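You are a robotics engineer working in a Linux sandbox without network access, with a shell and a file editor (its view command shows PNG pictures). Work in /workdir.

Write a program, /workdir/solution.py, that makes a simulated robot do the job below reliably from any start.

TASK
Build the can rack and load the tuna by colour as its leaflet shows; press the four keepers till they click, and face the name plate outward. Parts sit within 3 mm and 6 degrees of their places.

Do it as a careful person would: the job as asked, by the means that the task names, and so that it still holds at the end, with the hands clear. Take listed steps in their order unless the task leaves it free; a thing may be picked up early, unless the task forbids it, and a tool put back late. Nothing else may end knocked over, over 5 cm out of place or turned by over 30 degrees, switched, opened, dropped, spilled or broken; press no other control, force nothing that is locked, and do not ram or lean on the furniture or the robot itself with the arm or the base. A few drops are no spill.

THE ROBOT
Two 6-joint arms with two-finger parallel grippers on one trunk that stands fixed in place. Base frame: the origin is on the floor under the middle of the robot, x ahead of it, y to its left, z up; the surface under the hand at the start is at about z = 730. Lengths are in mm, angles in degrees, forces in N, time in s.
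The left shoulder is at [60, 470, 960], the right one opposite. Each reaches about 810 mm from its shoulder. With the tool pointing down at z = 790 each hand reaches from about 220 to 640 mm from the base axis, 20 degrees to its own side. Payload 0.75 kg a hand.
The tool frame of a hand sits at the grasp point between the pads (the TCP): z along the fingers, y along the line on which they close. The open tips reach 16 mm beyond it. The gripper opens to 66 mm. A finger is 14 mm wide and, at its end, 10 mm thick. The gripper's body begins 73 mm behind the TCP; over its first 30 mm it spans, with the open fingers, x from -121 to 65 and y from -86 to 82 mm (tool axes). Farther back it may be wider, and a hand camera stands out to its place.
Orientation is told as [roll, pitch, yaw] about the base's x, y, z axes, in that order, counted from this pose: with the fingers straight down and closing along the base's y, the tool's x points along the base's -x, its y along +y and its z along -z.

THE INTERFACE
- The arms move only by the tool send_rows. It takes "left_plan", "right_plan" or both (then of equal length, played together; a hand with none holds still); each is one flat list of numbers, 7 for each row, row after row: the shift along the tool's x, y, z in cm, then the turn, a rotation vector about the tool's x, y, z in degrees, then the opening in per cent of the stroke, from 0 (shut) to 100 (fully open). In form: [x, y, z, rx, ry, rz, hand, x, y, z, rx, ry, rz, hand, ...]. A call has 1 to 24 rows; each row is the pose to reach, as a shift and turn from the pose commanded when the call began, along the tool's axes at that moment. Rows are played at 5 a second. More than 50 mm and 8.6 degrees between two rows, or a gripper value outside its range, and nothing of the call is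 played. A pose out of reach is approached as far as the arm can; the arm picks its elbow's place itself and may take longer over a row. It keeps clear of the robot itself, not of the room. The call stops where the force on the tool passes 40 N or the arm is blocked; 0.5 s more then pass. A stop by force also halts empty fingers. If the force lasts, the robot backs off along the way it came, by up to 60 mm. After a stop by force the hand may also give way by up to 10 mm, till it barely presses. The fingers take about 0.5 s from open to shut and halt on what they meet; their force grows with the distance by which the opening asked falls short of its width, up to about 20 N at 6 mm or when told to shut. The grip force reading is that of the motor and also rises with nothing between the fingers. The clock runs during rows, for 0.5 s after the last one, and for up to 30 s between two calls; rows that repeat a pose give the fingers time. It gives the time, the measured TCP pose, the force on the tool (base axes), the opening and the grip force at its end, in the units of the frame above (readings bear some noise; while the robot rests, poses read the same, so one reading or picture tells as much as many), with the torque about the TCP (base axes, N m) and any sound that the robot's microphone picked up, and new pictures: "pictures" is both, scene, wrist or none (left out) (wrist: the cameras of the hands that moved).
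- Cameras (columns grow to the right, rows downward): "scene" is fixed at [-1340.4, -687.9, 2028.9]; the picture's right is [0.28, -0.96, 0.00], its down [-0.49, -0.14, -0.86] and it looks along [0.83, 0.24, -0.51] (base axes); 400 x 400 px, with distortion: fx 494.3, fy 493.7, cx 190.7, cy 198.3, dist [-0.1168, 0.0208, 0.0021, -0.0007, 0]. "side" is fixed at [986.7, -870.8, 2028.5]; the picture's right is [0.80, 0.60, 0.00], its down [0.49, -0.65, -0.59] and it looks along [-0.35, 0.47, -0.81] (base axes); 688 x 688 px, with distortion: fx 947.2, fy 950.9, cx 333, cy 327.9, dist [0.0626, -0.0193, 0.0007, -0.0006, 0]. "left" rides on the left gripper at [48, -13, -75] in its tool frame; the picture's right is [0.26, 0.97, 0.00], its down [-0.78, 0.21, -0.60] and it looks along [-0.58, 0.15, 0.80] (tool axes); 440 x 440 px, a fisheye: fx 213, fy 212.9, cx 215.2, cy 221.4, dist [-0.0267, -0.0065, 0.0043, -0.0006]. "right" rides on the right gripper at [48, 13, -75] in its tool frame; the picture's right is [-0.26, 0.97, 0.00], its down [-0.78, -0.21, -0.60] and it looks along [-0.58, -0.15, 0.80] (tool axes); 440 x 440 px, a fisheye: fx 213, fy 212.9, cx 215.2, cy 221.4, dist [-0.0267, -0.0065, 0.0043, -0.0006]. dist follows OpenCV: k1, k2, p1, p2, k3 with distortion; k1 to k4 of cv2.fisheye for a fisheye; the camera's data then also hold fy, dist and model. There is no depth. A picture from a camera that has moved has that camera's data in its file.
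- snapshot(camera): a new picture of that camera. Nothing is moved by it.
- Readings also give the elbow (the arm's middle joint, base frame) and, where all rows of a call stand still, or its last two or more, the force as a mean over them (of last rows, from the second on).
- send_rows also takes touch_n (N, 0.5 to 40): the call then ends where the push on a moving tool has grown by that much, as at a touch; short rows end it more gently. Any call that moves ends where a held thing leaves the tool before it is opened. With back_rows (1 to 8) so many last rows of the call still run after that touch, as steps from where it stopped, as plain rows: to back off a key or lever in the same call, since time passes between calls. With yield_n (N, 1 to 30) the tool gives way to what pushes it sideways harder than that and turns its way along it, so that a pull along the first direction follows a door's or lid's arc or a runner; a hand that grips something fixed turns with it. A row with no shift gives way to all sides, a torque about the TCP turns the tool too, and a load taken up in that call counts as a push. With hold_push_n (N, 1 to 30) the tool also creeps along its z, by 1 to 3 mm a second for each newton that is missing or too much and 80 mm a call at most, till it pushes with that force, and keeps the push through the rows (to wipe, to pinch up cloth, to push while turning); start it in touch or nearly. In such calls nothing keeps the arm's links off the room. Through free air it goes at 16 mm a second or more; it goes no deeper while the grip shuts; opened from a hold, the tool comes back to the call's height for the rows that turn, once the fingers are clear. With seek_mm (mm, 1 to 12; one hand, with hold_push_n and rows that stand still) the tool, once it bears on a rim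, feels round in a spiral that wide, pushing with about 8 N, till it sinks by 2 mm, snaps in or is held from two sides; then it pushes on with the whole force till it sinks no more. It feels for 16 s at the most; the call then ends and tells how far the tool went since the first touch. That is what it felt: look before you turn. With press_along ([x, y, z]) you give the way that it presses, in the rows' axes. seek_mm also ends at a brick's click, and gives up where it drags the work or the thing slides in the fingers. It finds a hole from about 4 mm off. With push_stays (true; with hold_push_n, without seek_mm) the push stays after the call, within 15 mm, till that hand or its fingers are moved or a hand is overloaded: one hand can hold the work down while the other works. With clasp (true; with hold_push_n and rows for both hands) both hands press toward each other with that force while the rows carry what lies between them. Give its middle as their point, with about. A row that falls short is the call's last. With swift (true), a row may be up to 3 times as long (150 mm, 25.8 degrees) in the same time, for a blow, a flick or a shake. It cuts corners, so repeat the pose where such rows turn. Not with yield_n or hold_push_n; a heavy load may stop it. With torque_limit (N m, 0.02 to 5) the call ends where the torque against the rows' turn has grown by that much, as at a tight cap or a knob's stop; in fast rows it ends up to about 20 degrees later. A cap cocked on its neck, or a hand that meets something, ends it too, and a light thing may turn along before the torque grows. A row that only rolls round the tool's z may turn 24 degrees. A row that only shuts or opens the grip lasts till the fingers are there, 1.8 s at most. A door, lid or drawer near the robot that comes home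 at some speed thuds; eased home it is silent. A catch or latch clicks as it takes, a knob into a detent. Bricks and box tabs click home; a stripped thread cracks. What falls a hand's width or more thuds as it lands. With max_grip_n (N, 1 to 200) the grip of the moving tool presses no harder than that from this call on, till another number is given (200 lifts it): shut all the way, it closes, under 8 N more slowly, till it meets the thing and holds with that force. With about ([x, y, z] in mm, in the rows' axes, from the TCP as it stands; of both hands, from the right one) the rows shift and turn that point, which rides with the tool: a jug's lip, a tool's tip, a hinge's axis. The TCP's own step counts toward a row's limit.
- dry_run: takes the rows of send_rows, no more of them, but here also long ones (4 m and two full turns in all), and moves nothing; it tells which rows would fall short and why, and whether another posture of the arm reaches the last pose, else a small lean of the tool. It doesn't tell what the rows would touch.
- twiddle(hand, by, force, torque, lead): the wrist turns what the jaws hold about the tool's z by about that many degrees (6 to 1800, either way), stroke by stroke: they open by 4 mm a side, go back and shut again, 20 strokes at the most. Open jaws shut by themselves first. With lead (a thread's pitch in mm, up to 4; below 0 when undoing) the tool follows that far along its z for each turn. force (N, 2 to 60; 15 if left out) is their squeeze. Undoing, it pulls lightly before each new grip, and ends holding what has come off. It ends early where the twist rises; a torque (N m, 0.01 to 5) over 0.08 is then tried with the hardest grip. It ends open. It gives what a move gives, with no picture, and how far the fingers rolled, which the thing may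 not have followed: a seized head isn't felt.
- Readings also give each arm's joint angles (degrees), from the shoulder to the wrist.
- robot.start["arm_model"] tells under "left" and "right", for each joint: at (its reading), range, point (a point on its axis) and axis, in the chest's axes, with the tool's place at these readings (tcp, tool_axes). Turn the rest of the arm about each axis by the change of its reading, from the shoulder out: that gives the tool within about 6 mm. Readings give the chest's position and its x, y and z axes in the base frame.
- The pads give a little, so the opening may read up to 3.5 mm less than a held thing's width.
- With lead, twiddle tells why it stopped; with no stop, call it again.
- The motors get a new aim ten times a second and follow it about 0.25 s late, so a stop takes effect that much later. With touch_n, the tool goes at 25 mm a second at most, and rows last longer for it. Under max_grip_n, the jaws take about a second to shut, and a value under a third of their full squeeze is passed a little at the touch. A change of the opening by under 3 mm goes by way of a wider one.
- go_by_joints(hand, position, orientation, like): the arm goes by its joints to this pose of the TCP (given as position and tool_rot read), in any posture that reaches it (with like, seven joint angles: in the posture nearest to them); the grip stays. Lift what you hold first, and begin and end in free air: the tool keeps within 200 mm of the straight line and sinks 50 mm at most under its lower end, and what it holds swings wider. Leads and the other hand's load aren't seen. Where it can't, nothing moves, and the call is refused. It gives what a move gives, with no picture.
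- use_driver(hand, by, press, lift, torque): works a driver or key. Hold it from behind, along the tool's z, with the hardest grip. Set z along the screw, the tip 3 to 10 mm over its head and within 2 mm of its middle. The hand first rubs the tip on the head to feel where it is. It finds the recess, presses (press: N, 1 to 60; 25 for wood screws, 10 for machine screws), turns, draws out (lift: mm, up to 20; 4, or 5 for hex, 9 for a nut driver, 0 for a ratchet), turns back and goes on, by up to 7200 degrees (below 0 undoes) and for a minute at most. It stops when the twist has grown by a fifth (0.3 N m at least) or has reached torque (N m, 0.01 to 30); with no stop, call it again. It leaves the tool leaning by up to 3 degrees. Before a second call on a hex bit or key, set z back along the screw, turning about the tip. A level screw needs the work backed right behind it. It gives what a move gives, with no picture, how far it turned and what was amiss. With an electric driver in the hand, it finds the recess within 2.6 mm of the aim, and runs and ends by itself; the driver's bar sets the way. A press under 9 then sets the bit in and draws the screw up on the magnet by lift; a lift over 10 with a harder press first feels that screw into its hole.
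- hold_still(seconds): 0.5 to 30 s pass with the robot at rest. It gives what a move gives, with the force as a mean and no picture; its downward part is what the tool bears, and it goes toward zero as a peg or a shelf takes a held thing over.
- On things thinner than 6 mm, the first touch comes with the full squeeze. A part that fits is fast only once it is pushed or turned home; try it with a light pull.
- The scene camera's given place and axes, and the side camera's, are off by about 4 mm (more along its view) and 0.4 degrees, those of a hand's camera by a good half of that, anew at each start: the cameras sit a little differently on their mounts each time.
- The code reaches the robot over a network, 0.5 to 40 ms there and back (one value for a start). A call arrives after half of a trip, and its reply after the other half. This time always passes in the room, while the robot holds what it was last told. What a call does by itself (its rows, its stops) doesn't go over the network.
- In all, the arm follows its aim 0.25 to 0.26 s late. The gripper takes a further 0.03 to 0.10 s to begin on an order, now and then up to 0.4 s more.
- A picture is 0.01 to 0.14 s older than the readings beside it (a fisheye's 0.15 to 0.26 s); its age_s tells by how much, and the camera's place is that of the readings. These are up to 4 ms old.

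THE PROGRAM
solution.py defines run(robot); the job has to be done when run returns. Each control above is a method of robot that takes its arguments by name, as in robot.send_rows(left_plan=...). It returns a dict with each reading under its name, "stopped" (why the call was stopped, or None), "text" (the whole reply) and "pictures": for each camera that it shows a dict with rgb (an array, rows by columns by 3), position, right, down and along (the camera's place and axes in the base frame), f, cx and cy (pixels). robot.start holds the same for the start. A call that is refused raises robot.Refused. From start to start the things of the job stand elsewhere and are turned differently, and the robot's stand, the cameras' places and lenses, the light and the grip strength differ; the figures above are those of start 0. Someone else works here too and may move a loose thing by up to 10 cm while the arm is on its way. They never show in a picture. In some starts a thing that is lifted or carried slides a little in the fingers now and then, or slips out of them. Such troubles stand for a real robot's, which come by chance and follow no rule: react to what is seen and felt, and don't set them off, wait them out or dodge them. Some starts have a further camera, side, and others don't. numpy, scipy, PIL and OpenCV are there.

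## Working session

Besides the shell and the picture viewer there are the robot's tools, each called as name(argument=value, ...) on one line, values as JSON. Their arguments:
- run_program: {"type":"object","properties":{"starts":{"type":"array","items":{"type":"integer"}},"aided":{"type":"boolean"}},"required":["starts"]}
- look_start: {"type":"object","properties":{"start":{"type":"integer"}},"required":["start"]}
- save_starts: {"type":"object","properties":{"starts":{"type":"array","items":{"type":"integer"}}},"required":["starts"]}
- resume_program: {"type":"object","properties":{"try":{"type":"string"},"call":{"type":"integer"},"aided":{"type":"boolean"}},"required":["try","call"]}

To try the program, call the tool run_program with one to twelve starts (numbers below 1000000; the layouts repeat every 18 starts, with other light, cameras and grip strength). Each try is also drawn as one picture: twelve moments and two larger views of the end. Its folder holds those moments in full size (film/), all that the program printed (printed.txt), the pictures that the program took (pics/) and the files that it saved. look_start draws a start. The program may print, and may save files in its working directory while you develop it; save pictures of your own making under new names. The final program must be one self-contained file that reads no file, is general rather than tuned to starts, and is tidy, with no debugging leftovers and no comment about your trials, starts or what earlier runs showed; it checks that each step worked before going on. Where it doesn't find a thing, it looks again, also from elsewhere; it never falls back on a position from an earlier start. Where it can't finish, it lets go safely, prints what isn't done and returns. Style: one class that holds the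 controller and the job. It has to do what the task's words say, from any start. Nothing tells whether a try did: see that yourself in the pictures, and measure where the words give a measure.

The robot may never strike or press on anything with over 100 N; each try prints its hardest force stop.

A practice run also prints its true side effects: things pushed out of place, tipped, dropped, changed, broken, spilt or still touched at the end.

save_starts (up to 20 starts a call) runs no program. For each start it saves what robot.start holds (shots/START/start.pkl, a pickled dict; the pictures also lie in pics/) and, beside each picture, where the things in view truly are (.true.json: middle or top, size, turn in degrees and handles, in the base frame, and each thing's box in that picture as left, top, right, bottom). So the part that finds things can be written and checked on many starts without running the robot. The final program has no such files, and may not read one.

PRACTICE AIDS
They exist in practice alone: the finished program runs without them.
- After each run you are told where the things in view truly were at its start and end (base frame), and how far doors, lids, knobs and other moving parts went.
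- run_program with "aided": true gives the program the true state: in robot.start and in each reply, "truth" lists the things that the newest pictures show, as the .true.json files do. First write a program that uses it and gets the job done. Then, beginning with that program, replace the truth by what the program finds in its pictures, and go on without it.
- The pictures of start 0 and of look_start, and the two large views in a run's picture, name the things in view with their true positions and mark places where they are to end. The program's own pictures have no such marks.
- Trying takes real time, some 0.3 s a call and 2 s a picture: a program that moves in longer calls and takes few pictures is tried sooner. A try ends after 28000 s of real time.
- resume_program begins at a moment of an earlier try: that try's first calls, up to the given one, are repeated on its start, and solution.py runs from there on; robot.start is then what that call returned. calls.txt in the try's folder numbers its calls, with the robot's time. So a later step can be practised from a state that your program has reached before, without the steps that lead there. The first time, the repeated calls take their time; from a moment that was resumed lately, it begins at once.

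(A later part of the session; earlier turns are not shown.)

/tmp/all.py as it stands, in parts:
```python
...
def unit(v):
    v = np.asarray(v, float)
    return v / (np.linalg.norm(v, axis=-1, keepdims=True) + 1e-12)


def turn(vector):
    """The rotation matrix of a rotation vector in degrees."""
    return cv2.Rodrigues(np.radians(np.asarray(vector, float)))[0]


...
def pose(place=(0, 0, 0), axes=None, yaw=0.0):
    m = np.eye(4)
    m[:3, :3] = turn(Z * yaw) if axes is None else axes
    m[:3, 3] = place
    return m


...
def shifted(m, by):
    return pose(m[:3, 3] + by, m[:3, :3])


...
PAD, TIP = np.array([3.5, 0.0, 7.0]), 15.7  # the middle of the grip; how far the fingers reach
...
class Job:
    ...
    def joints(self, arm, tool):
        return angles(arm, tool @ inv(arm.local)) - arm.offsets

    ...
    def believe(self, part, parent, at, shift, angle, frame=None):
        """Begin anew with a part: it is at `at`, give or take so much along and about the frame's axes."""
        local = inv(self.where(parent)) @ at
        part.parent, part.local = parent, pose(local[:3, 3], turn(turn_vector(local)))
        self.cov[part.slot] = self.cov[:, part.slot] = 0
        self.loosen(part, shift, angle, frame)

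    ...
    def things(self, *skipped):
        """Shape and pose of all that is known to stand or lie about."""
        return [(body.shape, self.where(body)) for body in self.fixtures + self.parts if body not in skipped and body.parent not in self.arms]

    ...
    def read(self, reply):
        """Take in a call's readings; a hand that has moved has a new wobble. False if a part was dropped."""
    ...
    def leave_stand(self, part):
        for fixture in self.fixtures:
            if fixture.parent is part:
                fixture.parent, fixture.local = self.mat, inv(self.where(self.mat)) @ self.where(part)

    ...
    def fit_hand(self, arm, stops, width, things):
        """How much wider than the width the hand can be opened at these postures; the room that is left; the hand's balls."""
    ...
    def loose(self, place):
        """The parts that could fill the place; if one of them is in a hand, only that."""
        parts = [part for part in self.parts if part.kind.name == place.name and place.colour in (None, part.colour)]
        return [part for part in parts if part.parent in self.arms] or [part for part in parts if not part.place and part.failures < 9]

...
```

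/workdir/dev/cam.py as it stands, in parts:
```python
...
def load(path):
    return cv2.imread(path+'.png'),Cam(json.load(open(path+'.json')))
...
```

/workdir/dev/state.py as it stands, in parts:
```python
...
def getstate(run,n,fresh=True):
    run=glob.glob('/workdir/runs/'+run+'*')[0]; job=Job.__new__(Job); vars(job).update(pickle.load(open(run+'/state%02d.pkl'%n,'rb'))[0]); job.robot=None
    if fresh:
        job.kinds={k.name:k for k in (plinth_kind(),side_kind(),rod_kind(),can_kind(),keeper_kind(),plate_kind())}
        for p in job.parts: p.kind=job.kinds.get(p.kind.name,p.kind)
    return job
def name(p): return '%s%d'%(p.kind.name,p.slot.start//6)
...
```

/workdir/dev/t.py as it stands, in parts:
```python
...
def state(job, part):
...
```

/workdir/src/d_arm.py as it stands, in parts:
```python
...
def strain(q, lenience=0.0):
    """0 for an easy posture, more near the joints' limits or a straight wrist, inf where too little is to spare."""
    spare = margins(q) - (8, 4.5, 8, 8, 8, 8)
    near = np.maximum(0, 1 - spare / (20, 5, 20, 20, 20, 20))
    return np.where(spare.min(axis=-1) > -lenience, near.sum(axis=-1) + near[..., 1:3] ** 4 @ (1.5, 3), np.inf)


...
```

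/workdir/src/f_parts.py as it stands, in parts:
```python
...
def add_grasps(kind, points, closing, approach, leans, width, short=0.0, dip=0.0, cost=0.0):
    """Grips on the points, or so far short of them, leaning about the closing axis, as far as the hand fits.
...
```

```bash
cd /workdir; export OMP_NUM_THREADS=1; sed -n 1,60p src/d_arm.py; cat > dev/u15.py <<'E'
exec(open('/workdir/dev/state.py').read())
job=getstate(sys.argv[1],10); K=job.kinds['can']
for place in job.places[11:]:
    goal=job.goal(place); things=job.things()
    if place.number in (15,17):
      print(place.number,goal[:3,3].round())
      for arm in job.arms:
        for z in (23,27):
          for drop in (0,5):
           for sk in (0,4):
            row=[]
            for lean in range(0,56,5):
                K.grasps=[]; add_grasps(K,[z*Z],Y,-Z,[0],33); best=None
                for g in K.grasps:
                    t=shifted(goal@pose(axes=turn(Y*lean))@g.tool,drop*Z)
                    out=unit(np.cross(Z,t[:3,:3].T@(t[:3,3]-arm.shoulder))); t=t@pose(PAD)@pose(axes=turn(out*sk))@pose(-PAD)
                    qs=job.joints(arm,np.stack([t,t@pose(-45*Z),pose(45*Z)@t])); c=strain(qs,3+np.array([0,2,2])).max()
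                    if c<np.inf:
                        sp=job.fit_hand(arm,qs,33,things)[1]
                        if best is None or sp>best[1]: best=(c,sp,qs[0,1],qs[0,2],qs[2,2])
                row.append('%d:-'%lean if best is None else '%d:c%.0f,sp%.0f,q%.0f/%.0f/%.0f'%(lean,*best))
            if any(r[-1]!='-' for r in row): print(arm.name[0],z,drop,sk,' '.join([r for r in row if '-' != r[-1]][:5]))
    part=job.loose(place)[0]; job.leave_stand(part); job.believe(part,job.plinth,job.goal(place),1,1); part.place,place.part=place,part
E
python dev/u15.py 017_start165
```

```text
# ---------------------------------------------------------------- the arms

STIFFNESS = np.array([1.2, 3.9, 3.7, 0.9, 1.5, 0.2])  # N m per degree
PITCHES = np.array([False, True, True, False, True, False])


def tool_pose(reply, name):
    axes = Rotation.from_euler('xyz', reply[name + '_tool_rot'], degrees=True).as_matrix() @ DOWN
    return pose(reply[name + '_position'], axes)


def new_arm(start, name):
    model = start['arm_model'][name]
    shoulder, elbow, wrist, tcp = np.array([*(model['point'][k] for k in (1, 3, 5)), model['tcp']])
    lengths = np.linalg.norm([elbow - shoulder, wrist - elbow, tcp - wrist], axis=1)
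    return Record(name=name, shoulder=shoulder + start['chest position'], lengths=lengths)


def chain(arm, q):
    """The tool's pose, the joints' origins and their axes.

    The angles are heading, upper arm from the vertical, elbow bend, forearm roll, wrist pitch and tool roll.
    """
    axes, frames = np.eye(3), []
    for pitches, c, s in zip(PITCHES, np.cos(np.radians(q)).tolist(), np.sin(np.radians(q)).tolist()):
        axes = axes @ (((c, 0, s), (0, 1, 0), (-s, 0, c)) if pitches else ((c, -s, 0), (s, c, 0), (0, 0, 1)))
        frames.append(axes)
    frames = np.array(frames)
    elbow, wrist, tcp = arm.shoulder + np.cumsum(frames[(1, 2, 5), :, 2] * arm.lengths[:, None], axis=0)
    origins = np.array([arm.shoulder, arm.shoulder, elbow, wrist, wrist, wrist])
    return pose(tcp, axes), origins, np.where(PITCHES[:, None], frames[..., 1], frames[..., 2])


def jacobian(arm, q):
    """The step of the tool per degree of each joint."""
    tool, origins, directions = chain(arm, q)
    return np.vstack([np.radians(np.cross(directions, tool[:3, 3] - origins)).T, directions.T])


def angles(arm, tool):
    """The joint angles for a tool pose, or for an array of them; a pose out of reach gives a straight elbow."""
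    upper, fore, hand = arm.lengths
    x, y, z = np.moveaxis(tool[..., :3, 3] - hand * tool[..., :3, 2] - arm.shoulder, -1, 0)
    bend = np.arccos(np.clip((x * x + y * y + z * z - upper ** 2 - fore ** 2) / (2 * upper * fore), -1, 1))
    lean = np.arctan2(np.hypot(x, y), z) - np.arctan2(fore * np.sin(bend), upper + fore * np.cos(bend))
    heading = np.arctan2(y, x)
    u, v, w = np.moveaxis(tool[..., :3, :3], (-2, -1), (0, 1))
    u, v = u * np.cos(heading) + v * np.sin(heading), v * np.cos(heading) - u * np.sin(heading)
    u, w = u * np.cos(lean + bend) - w * np.sin(lean + bend), w * np.cos(lean + bend) + u * np.sin(lean + bend)
    wrist = np.arctan2(v[2], u[2]), np.arccos(np.clip(w[2], -1, 1)), np.arctan2(w[1], -w[0])
    return np.degrees(np.stack([heading, lean, bend, *wrist], axis=-1))


def margins(q):
    return np.minimum(q - (-130, -90, 5, -175, 2, -175), (130, 82.5, 164, 175, 125, 175) - q)


def usable(q):
15 [548. -19. 813.]
l 23 0 0 45:c10,sp-19,q80/17/12 50:c3,sp-24,q78/24/22 55:c2,sp-23,q77/30/29
l 23 0 4 35:c6,sp-17,q78/18/12 40:c1,sp-18,q76/23/20 45:c0,sp-23,q74/30/28 50:c0,sp-28,q73/35/35 55:c0,sp-26,q73/38/38
l 23 5 0 45:c9,sp-14,q80/17/11 50:c3,sp-19,q78/24/22 55:c1,sp-21,q77/30/29
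l 23 5 4 35:c8,sp-17,q78/18/10 40:c1,sp-17,q76/23/19 45:c0,sp-18,q74/30/27 50:c0,sp-23,q73/34/33 55:c0,sp-25,q73/38/38
l 27 0 0 45:c6,sp-15,q79/18/14 50:c2,sp-20,q77/25/23 55:c1,sp-19,q77/31/30
l 27 0 4 35:c5,sp-17,q77/19/13 40:c1,sp-17,q75/25/21 45:c0,sp-19,q73/31/28 50:c0,sp-24,q73/36/35 55:c0,sp-23,q73/39/39
l 27 5 0 45:c5,sp-13,q79/18/13 50:c2,sp-16,q77/25/23 55:c1,sp-18,q76/31/30
l 27 5 4 35:c6,sp-17,q77/19/12 40:c1,sp-17,q75/24/20 45:c0,sp-17,q73/30/28 50:c0,sp-20,q72/35/33 55:c0,sp-21,q72/39/39
r 23 0 0 25:c6,sp-6,q74/20/11 30:c0,sp-13,q69/32/27 35:c0,sp-13,q66/39/36 40:c0,sp-14,q65/46/43 45:c0,sp-19,q63/51/49
r 23 0 4 20:c6,sp-5,q74/20/10 25:c0,sp-10,q69/32/27 30:c0,sp-16,q66/40/37 35:c0,sp-17,q64/46/44 40:c0,sp-18,q62/52/50
r 23 5 0 25:c7,sp-4,q74/19/9 30:c0,sp-11,q69/31/26 35:c0,sp-13,q65/42/39 40:c0,sp-13,q64/47/45 45:c0,sp-14,q63/50/49
r 23 5 4 20:c9,sp-0,q74/19/8 25:c0,sp-7,q69/31/26 30:c0,sp-13,q65/40/36 35:c0,sp-17,q63/46/44 40:c0,sp-17,q62/51/50
r 27 0 0 25:c5,sp-6,q74/21/12 30:c0,sp-13,q68/35/31 35:c0,sp-13,q65/42/40 40:c0,sp-13,q64/46/44 45:c0,sp-15,q63/51/50
r 27 0 4 20:c6,sp-2,q73/20/11 25:c0,sp-9,q68/32/28 30:c0,sp-16,q65/41/37 35:c0,sp-17,q63/47/45 40:c0,sp-17,q61/52/50
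r 27 5 0 25:c6,sp-4,q73/20/10 30:c0,sp-11,q68/32/27 35:c0,sp-13,q65/40/37 40:c0,sp-13,q63/48/46 45:c0,sp-13,q62/53/51
r 27 5 4 20:c8,sp-0,q73/20/9 25:c0,sp-7,q68/32/27 30:c0,sp-14,q65/40/37 35:c0,sp-17,q62/47/44 40:c0,sp-17,q61/52/50
17 [543.  31. 813.]
l 23 0 0 25:c3,sp-6,q73/22/14 30:c0,sp-13,q69/31/27 35:c0,sp-13,q67/40/37 40:c0,sp-14,q66/43/41 45:c0,sp-19,q65/47/45
l 23 0 4 20:c2,sp-4,q72/24/17 25:c0,sp-9,q68/33/29 30:c0,sp-16,q65/40/37 35:c0,sp-17,q64/45/43 40:c0,sp-18,q63/50/48
l 23 5 0 25:c4,sp-4,q73/22/13 30:c0,sp-11,q69/31/26 35:c0,sp-13,q66/40/37 40:c0,sp-13,q65/43/40 45:c0,sp-14,q65/47/45
l 23 5 4 20:c2,sp0,q71/24/16 25:c0,sp-7,q68/33/28 30:c0,sp-13,q65/40/36 35:c0,sp-17,q63/45/42 40:c0,sp-17,q62/49/47
l 27 0 0 25:c3,sp-6,q73/23/15 30:c0,sp-13,q69/32/27 35:c0,sp-13,q67/38/35 40:c0,sp-13,q65/44/41 45:c0,sp-15,q64/48/46
l 27 0 4 20:c2,sp-2,q71/25/18 25:c0,sp-9,q67/34/29 30:c0,sp-15,q65/40/37 35:c0,sp-17,q63/46/43 40:c0,sp-17,q62/50/48
l 27 5 0 25:c4,sp-4,q72/22/13 30:c0,sp-11,q68/31/27 35:c0,sp-13,q66/38/35 40:c0,sp-13,q64/45/43 45:c0,sp-13,q64/49/47
l 27 5 4 20:c2,sp0,q71/24/16 25:c0,sp-6,q67/33/28 30:c0,sp-13,q64/40/37 35:c0,sp-17,q63/46/43 40:c0,sp-17,q62/50/48
r 23 0 0 40:c3,sp-14,q77/21/16 45:c0,sp-19,q74/29/27 50:c0,sp-24,q73/35/34 55:c0,sp-23,q72/41/41
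r 23 0 4 35:c2,sp-17,q75/23/19 40:c0,sp-18,q72/32/29 45:c0,sp-23,q70/38/36 50:c0,sp-27,q69/44/43 55:c0,sp-26,q69/47/47
r 23 5 0 40:c3,sp-13,q77/21/15 45:c0,sp-14,q74/29/27 50:c0,sp-19,q72/35/34 55:c0,sp-21,q71/41/41
r 23 5 4 35:c2,sp-17,q75/23/18 40:c0,sp-17,q72/32/29 45:c0,sp-18,q70/38/36 50:c0,sp-24,q69/42/41 55:c0,sp-24,q69/47/47
r 27 0 0 40:c1,sp-13,q75/26/22 45:c0,sp-15,q73/31/28 50:c0,sp-20,q72/36/35 55:c0,sp-19,q71/42/42
r 27 0 4 35:c1,sp-17,q74/24/20 40:c0,sp-17,q71/33/30 45:c0,sp-19,q70/39/37 50:c0,sp-23,q69/45/44 55:c0,sp-22,q69/48/48
r 27 5 0 40:c2,sp-13,q76/22/17 45:c0,sp-13,q73/31/28 50:c0,sp-16,q71/36/35 55:c0,sp-18,q71/42/42
r 27 5 4 35:c1,sp-17,q74/24/19 40:c0,sp-17,q71/33/30 45:c0,sp-17,q69/39/37 50:c0,sp-20,q68/43/42 55:c0,sp-20,q68/48/48
```

```bash
cd /workdir; for r in 165 183; do echo == $r; grep -n -B4 -A2 '!! [a-z_]* [a-zA-MO-Z]' runs/017_start$r/log.txt | cut -c1-220 | head -50; done; python - <<'E'
import pickle,numpy as np
s,rec=pickle.load(open('/workdir/runs/017_start183/rec.pkl','rb'))
last=None
for i,(n,k,r) in enumerate(rec):
    for t in r.get('truth') or []:
        if 'plate' in t['name']:
            c=np.round(t['centre']).tolist()
            if c!=last: print(i+1,c,t.get('turn',t.get('yaw')),t.get('tilt')); last=c
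    if 'moved' in r.get('text','') and 'omeone' in r.get('text',''): print(i+1,r['text'][:200])
E
```

```text
== 165
73- 97 p39   369s   grab rod20 L[(0 25 0)](0.0 0.0 -1.0) c3.4 play22.0 -> True width 8.9
74- 99 p40   371s   check L rod20 -> True share 0.67 held (-0.1 0.1 -0.1 -0.3 -0.0 0.0) errP (2.0 -0.1 -0.2) tilt 0
75- 99 p40   371s  plan [rod20] #2rod -> [L[(-0 26 -1)](0.0 -0.0 -1.0) c0.0 play, L[(-0 26 -1)](0.0 -0.0 -1.0) c0.0 play22.0] 
76- 99 p40   371s  put rod20 #2rod L[(-0 26 -1)](0.0 -0.0 -1.0) c0.0 play22.0
77:101 p40   381s   !! send_rows stopped in row 9 (left hand): the held thing left the tool; the commanded pose is now the measured one []
78-101 p40   381s   lose L -> None 
79-101 p40   381s   travel L (439 19 867) -> False 
--
131-162 p65   533s  plan [rod25] #5rod -> [L[(0 75 0)](0.0 -0.3 -0.9) c6.9 play6.0, L[(0 75 0)](0.0 -0.3 -0.9) c4.5 play22.0]  [9s cpu]
132-162 p65   533s  pick L[(0 75 0)](0.0 -0.3 -0.9) c6.9 play6.0
133-164 p66   546s   check L rod25 -> True share 0.76 errP (2.3 1.4 -1.9) tilt 0
134-166 p67   548s   check L rod25 -> True share 0.64 errP (2.4 0.9 -1.6) tilt 0
135:167 p67   550s   !! send_rows stopped in row 3 (left hand): the force on the tool passed its limit at 50 N (the readings are from after the stop); the commanded pose is now the measured one []
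136-167 p67   550s   glide L (396 372 765) -> False 
137-169 p67   552s   grab rod25 L[(0 75 0)](0.0 -0.3 -0.9) c6.9 play6.0 -> False width 15.6
--
140-171 p68   557s   discover view rod -> [rod27] (394 298 759)0.56
141-171 p68   557s  plan [rod27] #5rod -> [L[(0 75 0)](0.0 -0.6 -0.8) c10.3 play6.0, L[(0 75 0)](0.0 -0.6 -0.8) c4.9 play22.0]  [8s cpu]
142-171 p68   557s  pick L[(0 75 0)](0.0 -0.6 -0.8) c10.3 play6.0
143-173 p69   576s   check L rod27 -> True share 0.75 errP (1.9 0.4 0.2) tilt 0
144:174 p69   578s   !! send_rows stopped in row 5 (left hand): the force on the tool passed its limit at 43 N (the readings are from after the stop); the commanded pose is now the measured one []
145-174 p69   578s   glide L (396 375 766) -> False 
146-176 p69   581s   grab rod27 L[(0 75 0)](0.0 -0.6 -0.8) c10.3 play6.0 -> False width 15.7
--
150-178 p70   587s  plan [rod28] #5rod -> [L[(0 75 0)](0.0 -0.3 -0.9) c13.0 play6.0, L[(0 75 0)](0.0 -0.3 -0.9) c5.0 play22.0]  [11s cpu]
151-178 p70   587s  pick L[(0 75 0)](0.0 -0.3 -0.9) c13.0 play6.0
152-181 p71   614s   check L rod28 -> True share 0.73 errP (0.8 1.0 1.0) tilt 0
153-184 p72   616s   check L rod28 -> True share 0.64 errP (1.3 0.9 0.8) tilt 0
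154:185 p72   618s   !! send_rows stopped in row 3 (left hand): the force on the tool passed its limit at 45 N (the readings are from after the stop); the commanded pose is now the measured one []
155-185 p72   618s   glide L (396 378 764) -> False 
156-187 p72   620s   grab rod28 L[(0 75 0)](0.0 -0.3 -0.9) c13.0 play6.0 -> False width 15.7
== 183
126-158 p66   496s  plan [rod22] #5rod -> [L[(0 75 0)](0.0 -0.3 -0.9) c7.0 play6.0, L[(0 75 0)](0.0 -0.3 -0.9) c4.4 play22.0]  [9s cpu]
127-158 p66   496s  pick L[(0 75 0)](0.0 -0.3 -0.9) c7.0 play6.0
128-160 p67   510s   check L rod22 -> True share 0.72 errP (2.4 1.3 0.6) tilt 0
129-163 p68   512s   check L rod22 -> True share 0.69 errP (2.7 -0.7 -0.1) tilt 0
130:164 p68   514s   !! send_rows stopped in row 4 (left hand): the force on the tool passed its limit at 65 N (the readings are from after the stop); the commanded pose is now the measured one []
131-164 p68   514s   glide L (315 371 767) -> False 
132-166 p68   516s   grab rod22 L[(0 75 0)](0.0 -0.3 -0.9) c7.0 play6.0 -> False width 15.9
--
138-171 p70   538s   check L rod26 -> True share 0.80 errP (2.4 -0.1 0.5) tilt 0
139-174 p71   540s   check L rod26 -> True share 0.77 errP (2.4 0.3 0.8) tilt 0
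140-178 p72   544s   check L rod26 -> True share 0.75 errP (2.4 0.2 0.7) tilt 0
141-182 p72   549s   grab rod26 L[(0 75 0)](0.0 -0.3 -0.9) c9.9 play6.0 -> True width 8.5
142:183 p72   550s   !! send_rows stopped in row 6 (left hand): the held thing left the tool; the commanded pose is now the measured one []
143-183 p72   550s   lose L -> None 
144-183 p72   550s   glide L (311 212 809) -> False 
--
153-199 p76   583s   grab rod27 L[(0 75 0)](0.0 -0.3 -0.9) c9.8 play6.0 -> True width 8.5
154-201 p77   585s   check L rod27 -> True share 0.73 held (0.0 3.2 0.7 -9.2 0.0 -0.1) errP (1.9 0.2 1.8) tilt 10
155-201 p77   585s  plan [rod27] #5rod -> [L[(0 82 14)](-0.0 -0.5 -0.9) c0.0 play, L[(0 82 14)](-0.0 -0.5 -0.9) c3.1 play22.0] 
156-201 p77   585s  put rod27 #5rod L[(0 82 14)](-0.0 -0.5 -0.9) c3.1 play22.0
157:203 p77   596s   !! send_rows stopped in row 10 (left hand): the held thing left the tool; the commanded pose is now the measured one []
158-203 p77   596s   lose L -> None 
159-203 p77   596s   travel L (557 93 834) -> False 
1 [319.0, 20.0, 764.0] -90.0 0
202 [324.0, 0.0, 764.0] -103.0 0
203 [347.0, -27.0, 764.0] -157.0 0
```

```bash
cd /workdir; sed -n '/fill #5rod/,/fill #6/p' runs/017_start183/log.txt | cut -c1-220; echo; sed -n '/fill #5rod/,/fill #6/p' runs/017_start165/log.txt | cut -c1-220 | tail -22; S=1.4 K=1 W=3 python dev/vo.py 017_start183 67:rod22 68:rod22 72:rod26 76:rod27 77:rod27 78 2>&1 | tail -0
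```

```text
158 p66   496s fill #5rod
158 p66   496s  plan [rod22] #5rod -> [L[(0 75 0)](0.0 -0.3 -0.9) c7.0 play6.0, L[(0 75 0)](0.0 -0.3 -0.9) c4.4 play22.0]  [9s cpu]
158 p66   496s  pick L[(0 75 0)](0.0 -0.3 -0.9) c7.0 play6.0
160 p67   510s   check L rod22 -> True share 0.72 errP (2.4 1.3 0.6) tilt 0
163 p68   512s   check L rod22 -> True share 0.69 errP (2.7 -0.7 -0.1) tilt 0
164 p68   514s   !! send_rows stopped in row 4 (left hand): the force on the tool passed its limit at 65 N (the readings are from after the stop); the commanded pose is now the measured one []
164 p68   514s   glide L (315 371 767) -> False 
166 p68   516s   grab rod22 L[(0 75 0)](0.0 -0.3 -0.9) c7.0 play6.0 -> False width 15.9
166 p68   516s  inspect rod22
169 p69   524s   forget rod22 -> None 
169 p69   524s   discover view rod -> [rod26] (314 299 759)0.62
169 p69   524s  plan [rod26] #5rod -> [L[(0 75 0)](0.0 -0.3 -0.9) c9.9 play6.0, L[(0 75 0)](0.0 -0.3 -0.9) c4.8 play22.0] 
169 p69   524s  pick L[(0 75 0)](0.0 -0.3 -0.9) c9.9 play6.0
171 p70   538s   check L rod26 -> True share 0.80 errP (2.4 -0.1 0.5) tilt 0
174 p71   540s   check L rod26 -> True share 0.77 errP (2.4 0.3 0.8) tilt 0
178 p72   544s   check L rod26 -> True share 0.75 errP (2.4 0.2 0.7) tilt 0
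182 p72   549s   grab rod26 L[(0 75 0)](0.0 -0.3 -0.9) c9.9 play6.0 -> True width 8.5
183 p72   550s   !! send_rows stopped in row 6 (left hand): the held thing left the tool; the commanded pose is now the measured one []
183 p72   550s   lose L -> None 
183 p72   550s   glide L (311 212 809) -> False 
183 p72   550s  inspect rod26
186 p73   554s   forget rod26 -> None 
186 p73   554s   discover view rod -> [rod27] (313 300 759)0.62
186 p73   554s  plan [rod27] #5rod -> [L[(0 75 0)](0.0 -0.3 -0.9) c9.8 play6.0, L[(0 75 0)](0.0 -0.3 -0.9) c4.8 play22.0]  [10s cpu]
186 p73   554s  pick L[(0 75 0)](0.0 -0.3 -0.9) c9.8 play6.0
188 p74   573s   check L rod27 -> True share 0.76 errP (2.2 1.7 0.1) tilt 0
191 p75   575s   check L rod27 -> True share 0.76 errP (2.2 1.4 0.4) tilt 0
195 p76   578s   check L rod27 -> True share 0.74 errP (2.3 1.5 0.5) tilt 0
199 p76   583s   grab rod27 L[(0 75 0)](0.0 -0.3 -0.9) c9.8 play6.0 -> True width 8.5
201 p77   585s   check L rod27 -> True share 0.73 held (0.0 3.2 0.7 -9.2 0.0 -0.1) errP (1.9 0.2 1.8) tilt 10
201 p77   585s  plan [rod27] #5rod -> [L[(0 82 14)](-0.0 -0.5 -0.9) c0.0 play, L[(0 82 14)](-0.0 -0.5 -0.9) c3.1 play22.0] 
201 p77   585s  put rod27 #5rod L[(0 82 14)](-0.0 -0.5 -0.9) c3.1 play22.0
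203 p77   596s   !! send_rows stopped in row 10 (left hand): the held thing left the tool; the commanded pose is now the measured one []
203 p77   596s   lose L -> None 
203 p77   596s   travel L (557 93 834) -> False 
203 p77   596s  inspect rod27
206 p78   600s   forget rod27 -> None 
208 p79   610s   forget rod27 -> None 
208 p79   610s   forget keeper24 -> None 
210 p80   619s   forget rod27 -> None 
212 p81   628s   forget rod27 -> None 
215 p82   640s   forget rod27 -> None 
215 p82   640s   forget rod27 -> None 
215 p82   640s  look_over (-110, 0) 35 0 [rod] lying
217 p83   647s  look_over (-60, -280) 10 0 [rod] lying
219 p84   652s  look_over (-120, -430) 15 0 [rod] lying
221 p85   657s  look_over (100, -420) 15 0 [rod] lying
223 p86   662s  look_over (100, -210) 15 0 [rod] lying
225 p87   668s  look_over (100, 270) 15 0 [rod] lying
227 p88   676s  look_over (-80, 280) 10 0 [rod] lying
229 p89   681s  look_over (-110, 0) 35 0 [rod] tumbled
231 p90   688s  look_over (-60, -280) 10 0 [rod] tumbled
233 p91   693s  look_over (-120, -430) 15 0 [rod] tumbled
235 p92   699s  look_over (100, -420) 15 0 [rod] tumbled
237 p93   705s  look_over (100, -210) 15 0 [rod] tumbled
239 p94   712s  look_over (100, 270) 15 0 [rod] tumbled
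241 p95   721s  look_over (-80, 280) 10 0 [rod] tumbled
243 p96   726s  look_over (-100, 0) 25 -40 [rod] lying
245 p97   732s  look_over (100, 0) 25 -40 [rod] lying
247 p98   736s  look_over (-100, -240) 25 -40 [rod] lying
249 p99   743s  look_over (100, -240) 25 -40 [rod] lying
251 p100  747s  look_over (-100, -460) 25 -40 [rod] lying
253 p101  754s  look_over (100, -460) 25 -40 [rod] lying
255 p102  759s  look_over (-100, 240) 25 -40 [rod] lying
257 p103  767s  look_over (100, 240) 25 -40 [rod] lying
259 p104  774s  look_over (-100, 440) 25 -40 [rod] lying
261 p105  781s  look_over (100, 440) 25 -40 [rod] lying
263 p106  787s  look_over (-100, 0) 10 0 [rod] lying
265 p107  795s  look_over (100, 0) 10 0 [rod] lying
268 p108  807s  look_over (-100, -240) 10 0 [rod] lying
270 p109  814s  look_over (100, -240) 10 0 [rod] lying
272 p110  819s  look_over (-100, -460) 10 0 [rod] lying
274 p111  824s  look_over (100, -460) 10 0 [rod] lying
276 p112  829s  look_over (-100, 240) 10 0 [rod] lying
278 p113  836s  look_over (100, 240) 10 0 [rod] lying
280 p114  844s  look_over (-100, 440) 10 0 [rod] lying
282 p115  851s  look_over (100, 440) 10 0 [rod] lying
284 p116  858s  look_over (-100, 0) 30 40 [rod] lying
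286 p117  866s  look_over (100, 0) 30 40 [rod] lying
289 p118  878s  look_over (-100, -240) 30 40 [rod] lying
291 p119  885s  look_over (100, -240) 30 40 [rod] lying
293 p120  890s  look_over (-100, -460) 30 40 [rod] lying
295 p121  896s  look_over (100, -460) 30 40 [rod] lying
297 p122  900s  look_over (-100, 240) 30 40 [rod] lying
299 p123  908s  look_over (100, 240) 30 40 [rod] lying
301 p124  915s  look_over (-100, 440) 30 40 [rod] lying
303 p125  922s  look_over (100, 440) 30 40 [rod] lying
305 p126  928s  look_over (-100, 0) 25 -40 [rod] tumbled
307 p127  933s  look_over (100, 0) 25 -40 [rod] tumbled
309 p128  942s  look_over (-100, -240) 25 -40 [rod] tumbled
311 p129  950s  look_over (100, -240) 25 -40 [rod] tumbled
314 p130  960s  look_over (-100, -460) 25 -40 [rod] tumbled
316 p131  970s  look_over (100, -460) 25 -40 [rod] tumbled
318 p132  976s  look_over (-100, 240) 25 -40 [rod] tumbled
320 p133  984s  look_over (100, 240) 25 -40 [rod] tumbled
322 p134  991s  look_over (-100, 440) 25 -40 [rod] tumbled
324 p135  997s  look_over (100, 440) 25 -40 [rod] tumbled
326 p136 1004s  look_over (-100, 0) 10 0 [rod] tumbled
328 p137 1015s   discover view rod -> [rod28] (475 61 836)0.73
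328 p137 1015s  plan [rod28] #5rod -> [L[(0 75 0)](0.0 -0.3 -0.9) c4.9 play22.0, L[(0 75 0)](0.0 -0.3 -0.9) c4.4 play22.0]  [21s cpu]
328 p137 1015s  pick L[(0 75 0)](0.0 -0.3 -0.9) c4.9 play22.0
330 p138 1046s   check L rod28 -> True share 0.81 errP (2.5 0.0 -1.6) tilt 23
332 p139 1047s   check L rod28 -> True share 0.79 errP (2.3 0.1 -1.8) tilt 23
334 p140 1049s   check L rod28 -> True share 0.78 errP (2.2 -0.0 -1.5) tilt 23
335 p140 1050s   grab rod28 L[(0 75 0)](0.0 -0.3 -0.9) c4.9 play22.0 -> True width 8.8
337 p141 1052s   check L rod28 -> True share 0.87 held (-0.1 -0.4 -0.3 -0.2 -0.0 0.2) errP (2.0 -0.6 -1.3) tilt 22
337 p141 1052s  plan [rod28] #5rod -> [L[(-0 74 -3)](0.0 -0.3 -0.9) c0.0 play, L[(-0 74 -3)](0.0 -0.3 -0.9) c3.2 play22.0] 
337 p141 1052s  put rod28 #5rod L[(-0 74 -3)](0.0 -0.3 -0.9) c3.2 play22.0
339 p142 1059s   check L rod28 -> True share 0.78 held (-0.1 -0.3 -0.2 -0.3 -0.0 0.2) vs place (0.1 -1.9 32.2)(0.1 -0.0 0.3) errP (0.5 -1.2 -0.6) tilt 53
341 p143 1061s   check L rod28 -> True share 0.77 held (-0.2 -0.3 -0.2 -0.3 -0.0 0.2) vs place (-0.1 0.1 16.9)(-0.2 -0.0 -0.1) errP (-0.2 -2.2 -0.0) tilt 53
342 p143 1066s   seat L [2] -> True left (0.5 0.2 0.7)F(2 -1 3) push 0
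343 p144 1066s   check L rod28 -> True share 0.76 held (-0.1 -0.4 -0.1 -0.3 -0.0 0.2) vs place (-0.6 0.4 1.0)(0.2 0.0 0.0) errP (0.3 -1.4 0.1) tilt 53
347 p145 1070s  check L rod28 -> True share 0.83 vs place (0.2 0.3 -0.1)(-0.3 0.0 0.1) errP (0.5 -1.5 0.0) tilt 45
347 p145 1070s  judge L rod28 -> None OK
347 p145 1070s fill #6keeper

185 p72   618s   !! send_rows stopped in row 3 (left hand): the force on the tool passed its limit at 45 N (the readings are from after the stop); the commanded pose is now the measured one []
185 p72   618s   glide L (396 378 764) -> False 
187 p72   620s   grab rod28 L[(0 75 0)](0.0 -0.3 -0.9) c13.0 play6.0 -> False width 15.7
187 p72   620s  inspect rod28
189 p73   625s   forget rod28 -> None 
189 p73   625s   discover view rod -> [rod29] (395 298 759)0.61
189 p73   625s  plan [rod29] #5rod -> [L[(0 25 0)](0.0 -0.3 -0.9) c13.7 play6.0, L[(0 25 0)](0.0 -0.3 -0.9) c9.3 play6.0] 
189 p73   625s  pick L[(0 25 0)](0.0 -0.3 -0.9) c13.7 play6.0
191 p74   639s   check L rod29 -> True share 0.69 errP (1.4 0.9 0.7) tilt 0
194 p75   641s   check L rod29 -> True share 0.63 errP (1.2 1.1 0.9) tilt 0
196 p76   643s   check L rod29 -> True share 0.66 errP (1.6 1.3 0.9) tilt 0
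197 p76   644s   grab rod29 L[(0 25 0)](0.0 -0.3 -0.9) c13.7 play6.0 -> True width 8.7
199 p77   646s   check L rod29 -> True share 0.66 held (0.1 0.7 -0.1 0.1 -0.0 -0.1) errP (1.3 0.6 1.3) tilt 1
199 p77   646s  plan [rod29] #5rod -> [L[(0 24 1)](-0.0 -0.3 -0.9) c0.0 play, L[(0 24 1)](-0.0 -0.3 -0.9) c7.4 play6.0] 
199 p77   646s  put rod29 #5rod L[(0 24 1)](-0.0 -0.3 -0.9) c7.4 play6.0
201 p78   653s   check L rod29 -> True share 0.69 held (0.1 0.8 -0.0 -0.0 -0.0 -0.0) vs place (3.1 -0.3 35.7)(-0.4 -0.0 0.2) errP (0.5 -1.8 0.8) tilt 11 MISSrod24
203 p79   655s   check L rod29 -> True share 0.69 held (0.1 0.9 0.0 -0.1 -0.0 0.0) vs place (1.2 1.2 21.1)(-0.2 -0.0 -0.2) errP (0.5 -2.2 0.2) tilt 11 MISSrod24
204 p79   660s   seat L [2] -> True left (-0.4 0.0 -0.3)F(0 -1 2) push 0
205 p80   660s   check L rod29 -> True share 0.69 held (0.1 1.0 0.0 -0.2 -0.0 0.1) vs place (0.0 0.3 4.7)(-0.1 0.0 -0.0) errP (-0.3 -2.3 0.9) tilt 11
209 p81   664s  check L rod29 -> True share 0.69 vs place (-0.2 -0.7 1.5)(-0.9 -0.0 0.0) errP (-0.1 -1.3 1.6) tilt 0
209 p81   664s  judge L rod29 -> None OK
209 p81   664s fill #6keeper
```

View /workdir/v/a.png

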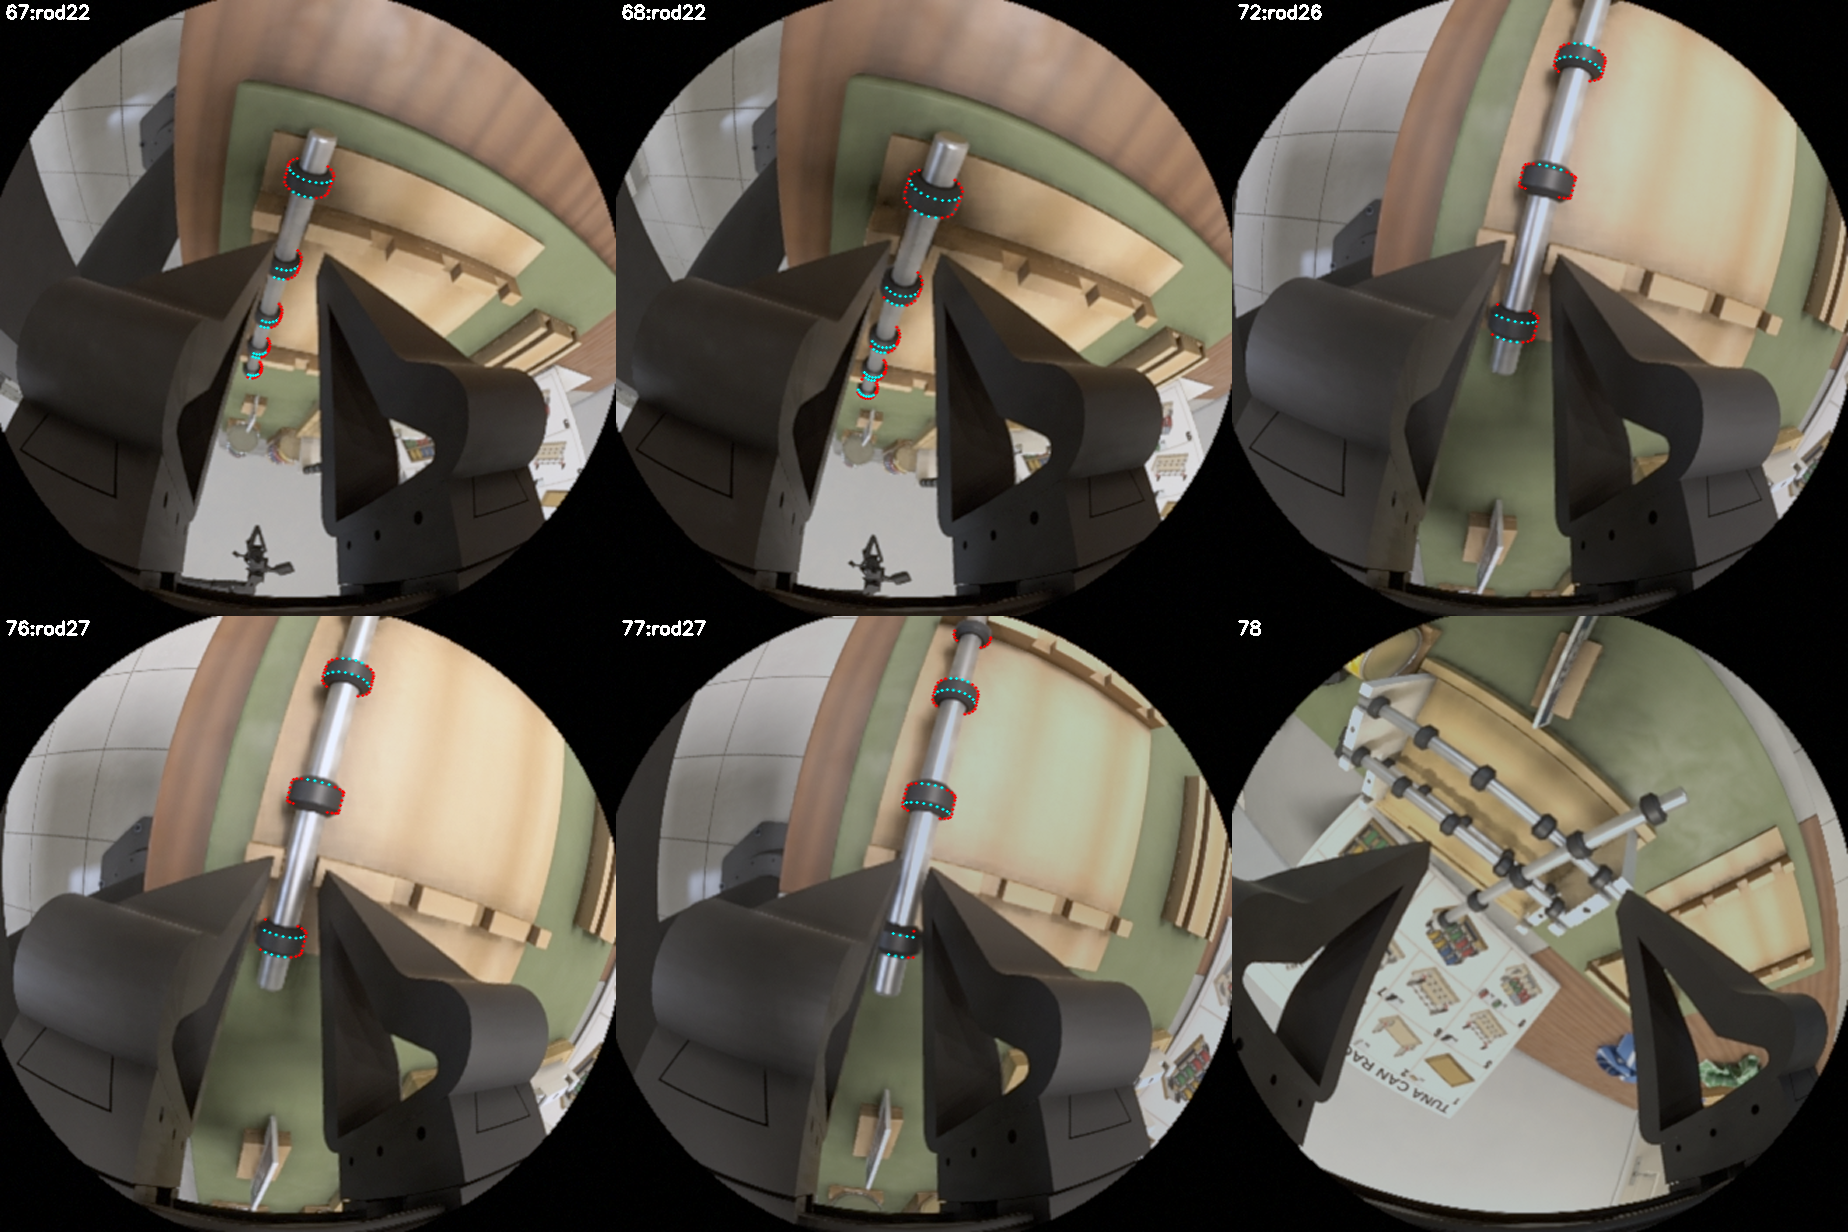

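```bash
cd /workdir && wc -l src/*.py && ls runs | tail -20 && nproc
```

```text
    91 src/a_geom.py
   128 src/b_shapes.py
   323 src/c_view.py
    94 src/d_arm.py
    71 src/e_hand.py
   243 src/f_parts.py
   178 src/j1_belief.py
   159 src/j2_drive.py
   172 src/j3_find.py
   131 src/j4_plan.py
   219 src/j5_skills.py
   104 src/j6_job.py
  1913 total
015_start142
016_start144
016_start146
016_start147
016_start148
016_start150
016_start152
016_start154
016_start156
016_start157
016_start158
016_start159
016_start161
017_start162
017_start165
017_start166
017_start168
017_start173
017_start178
017_start183
2
```

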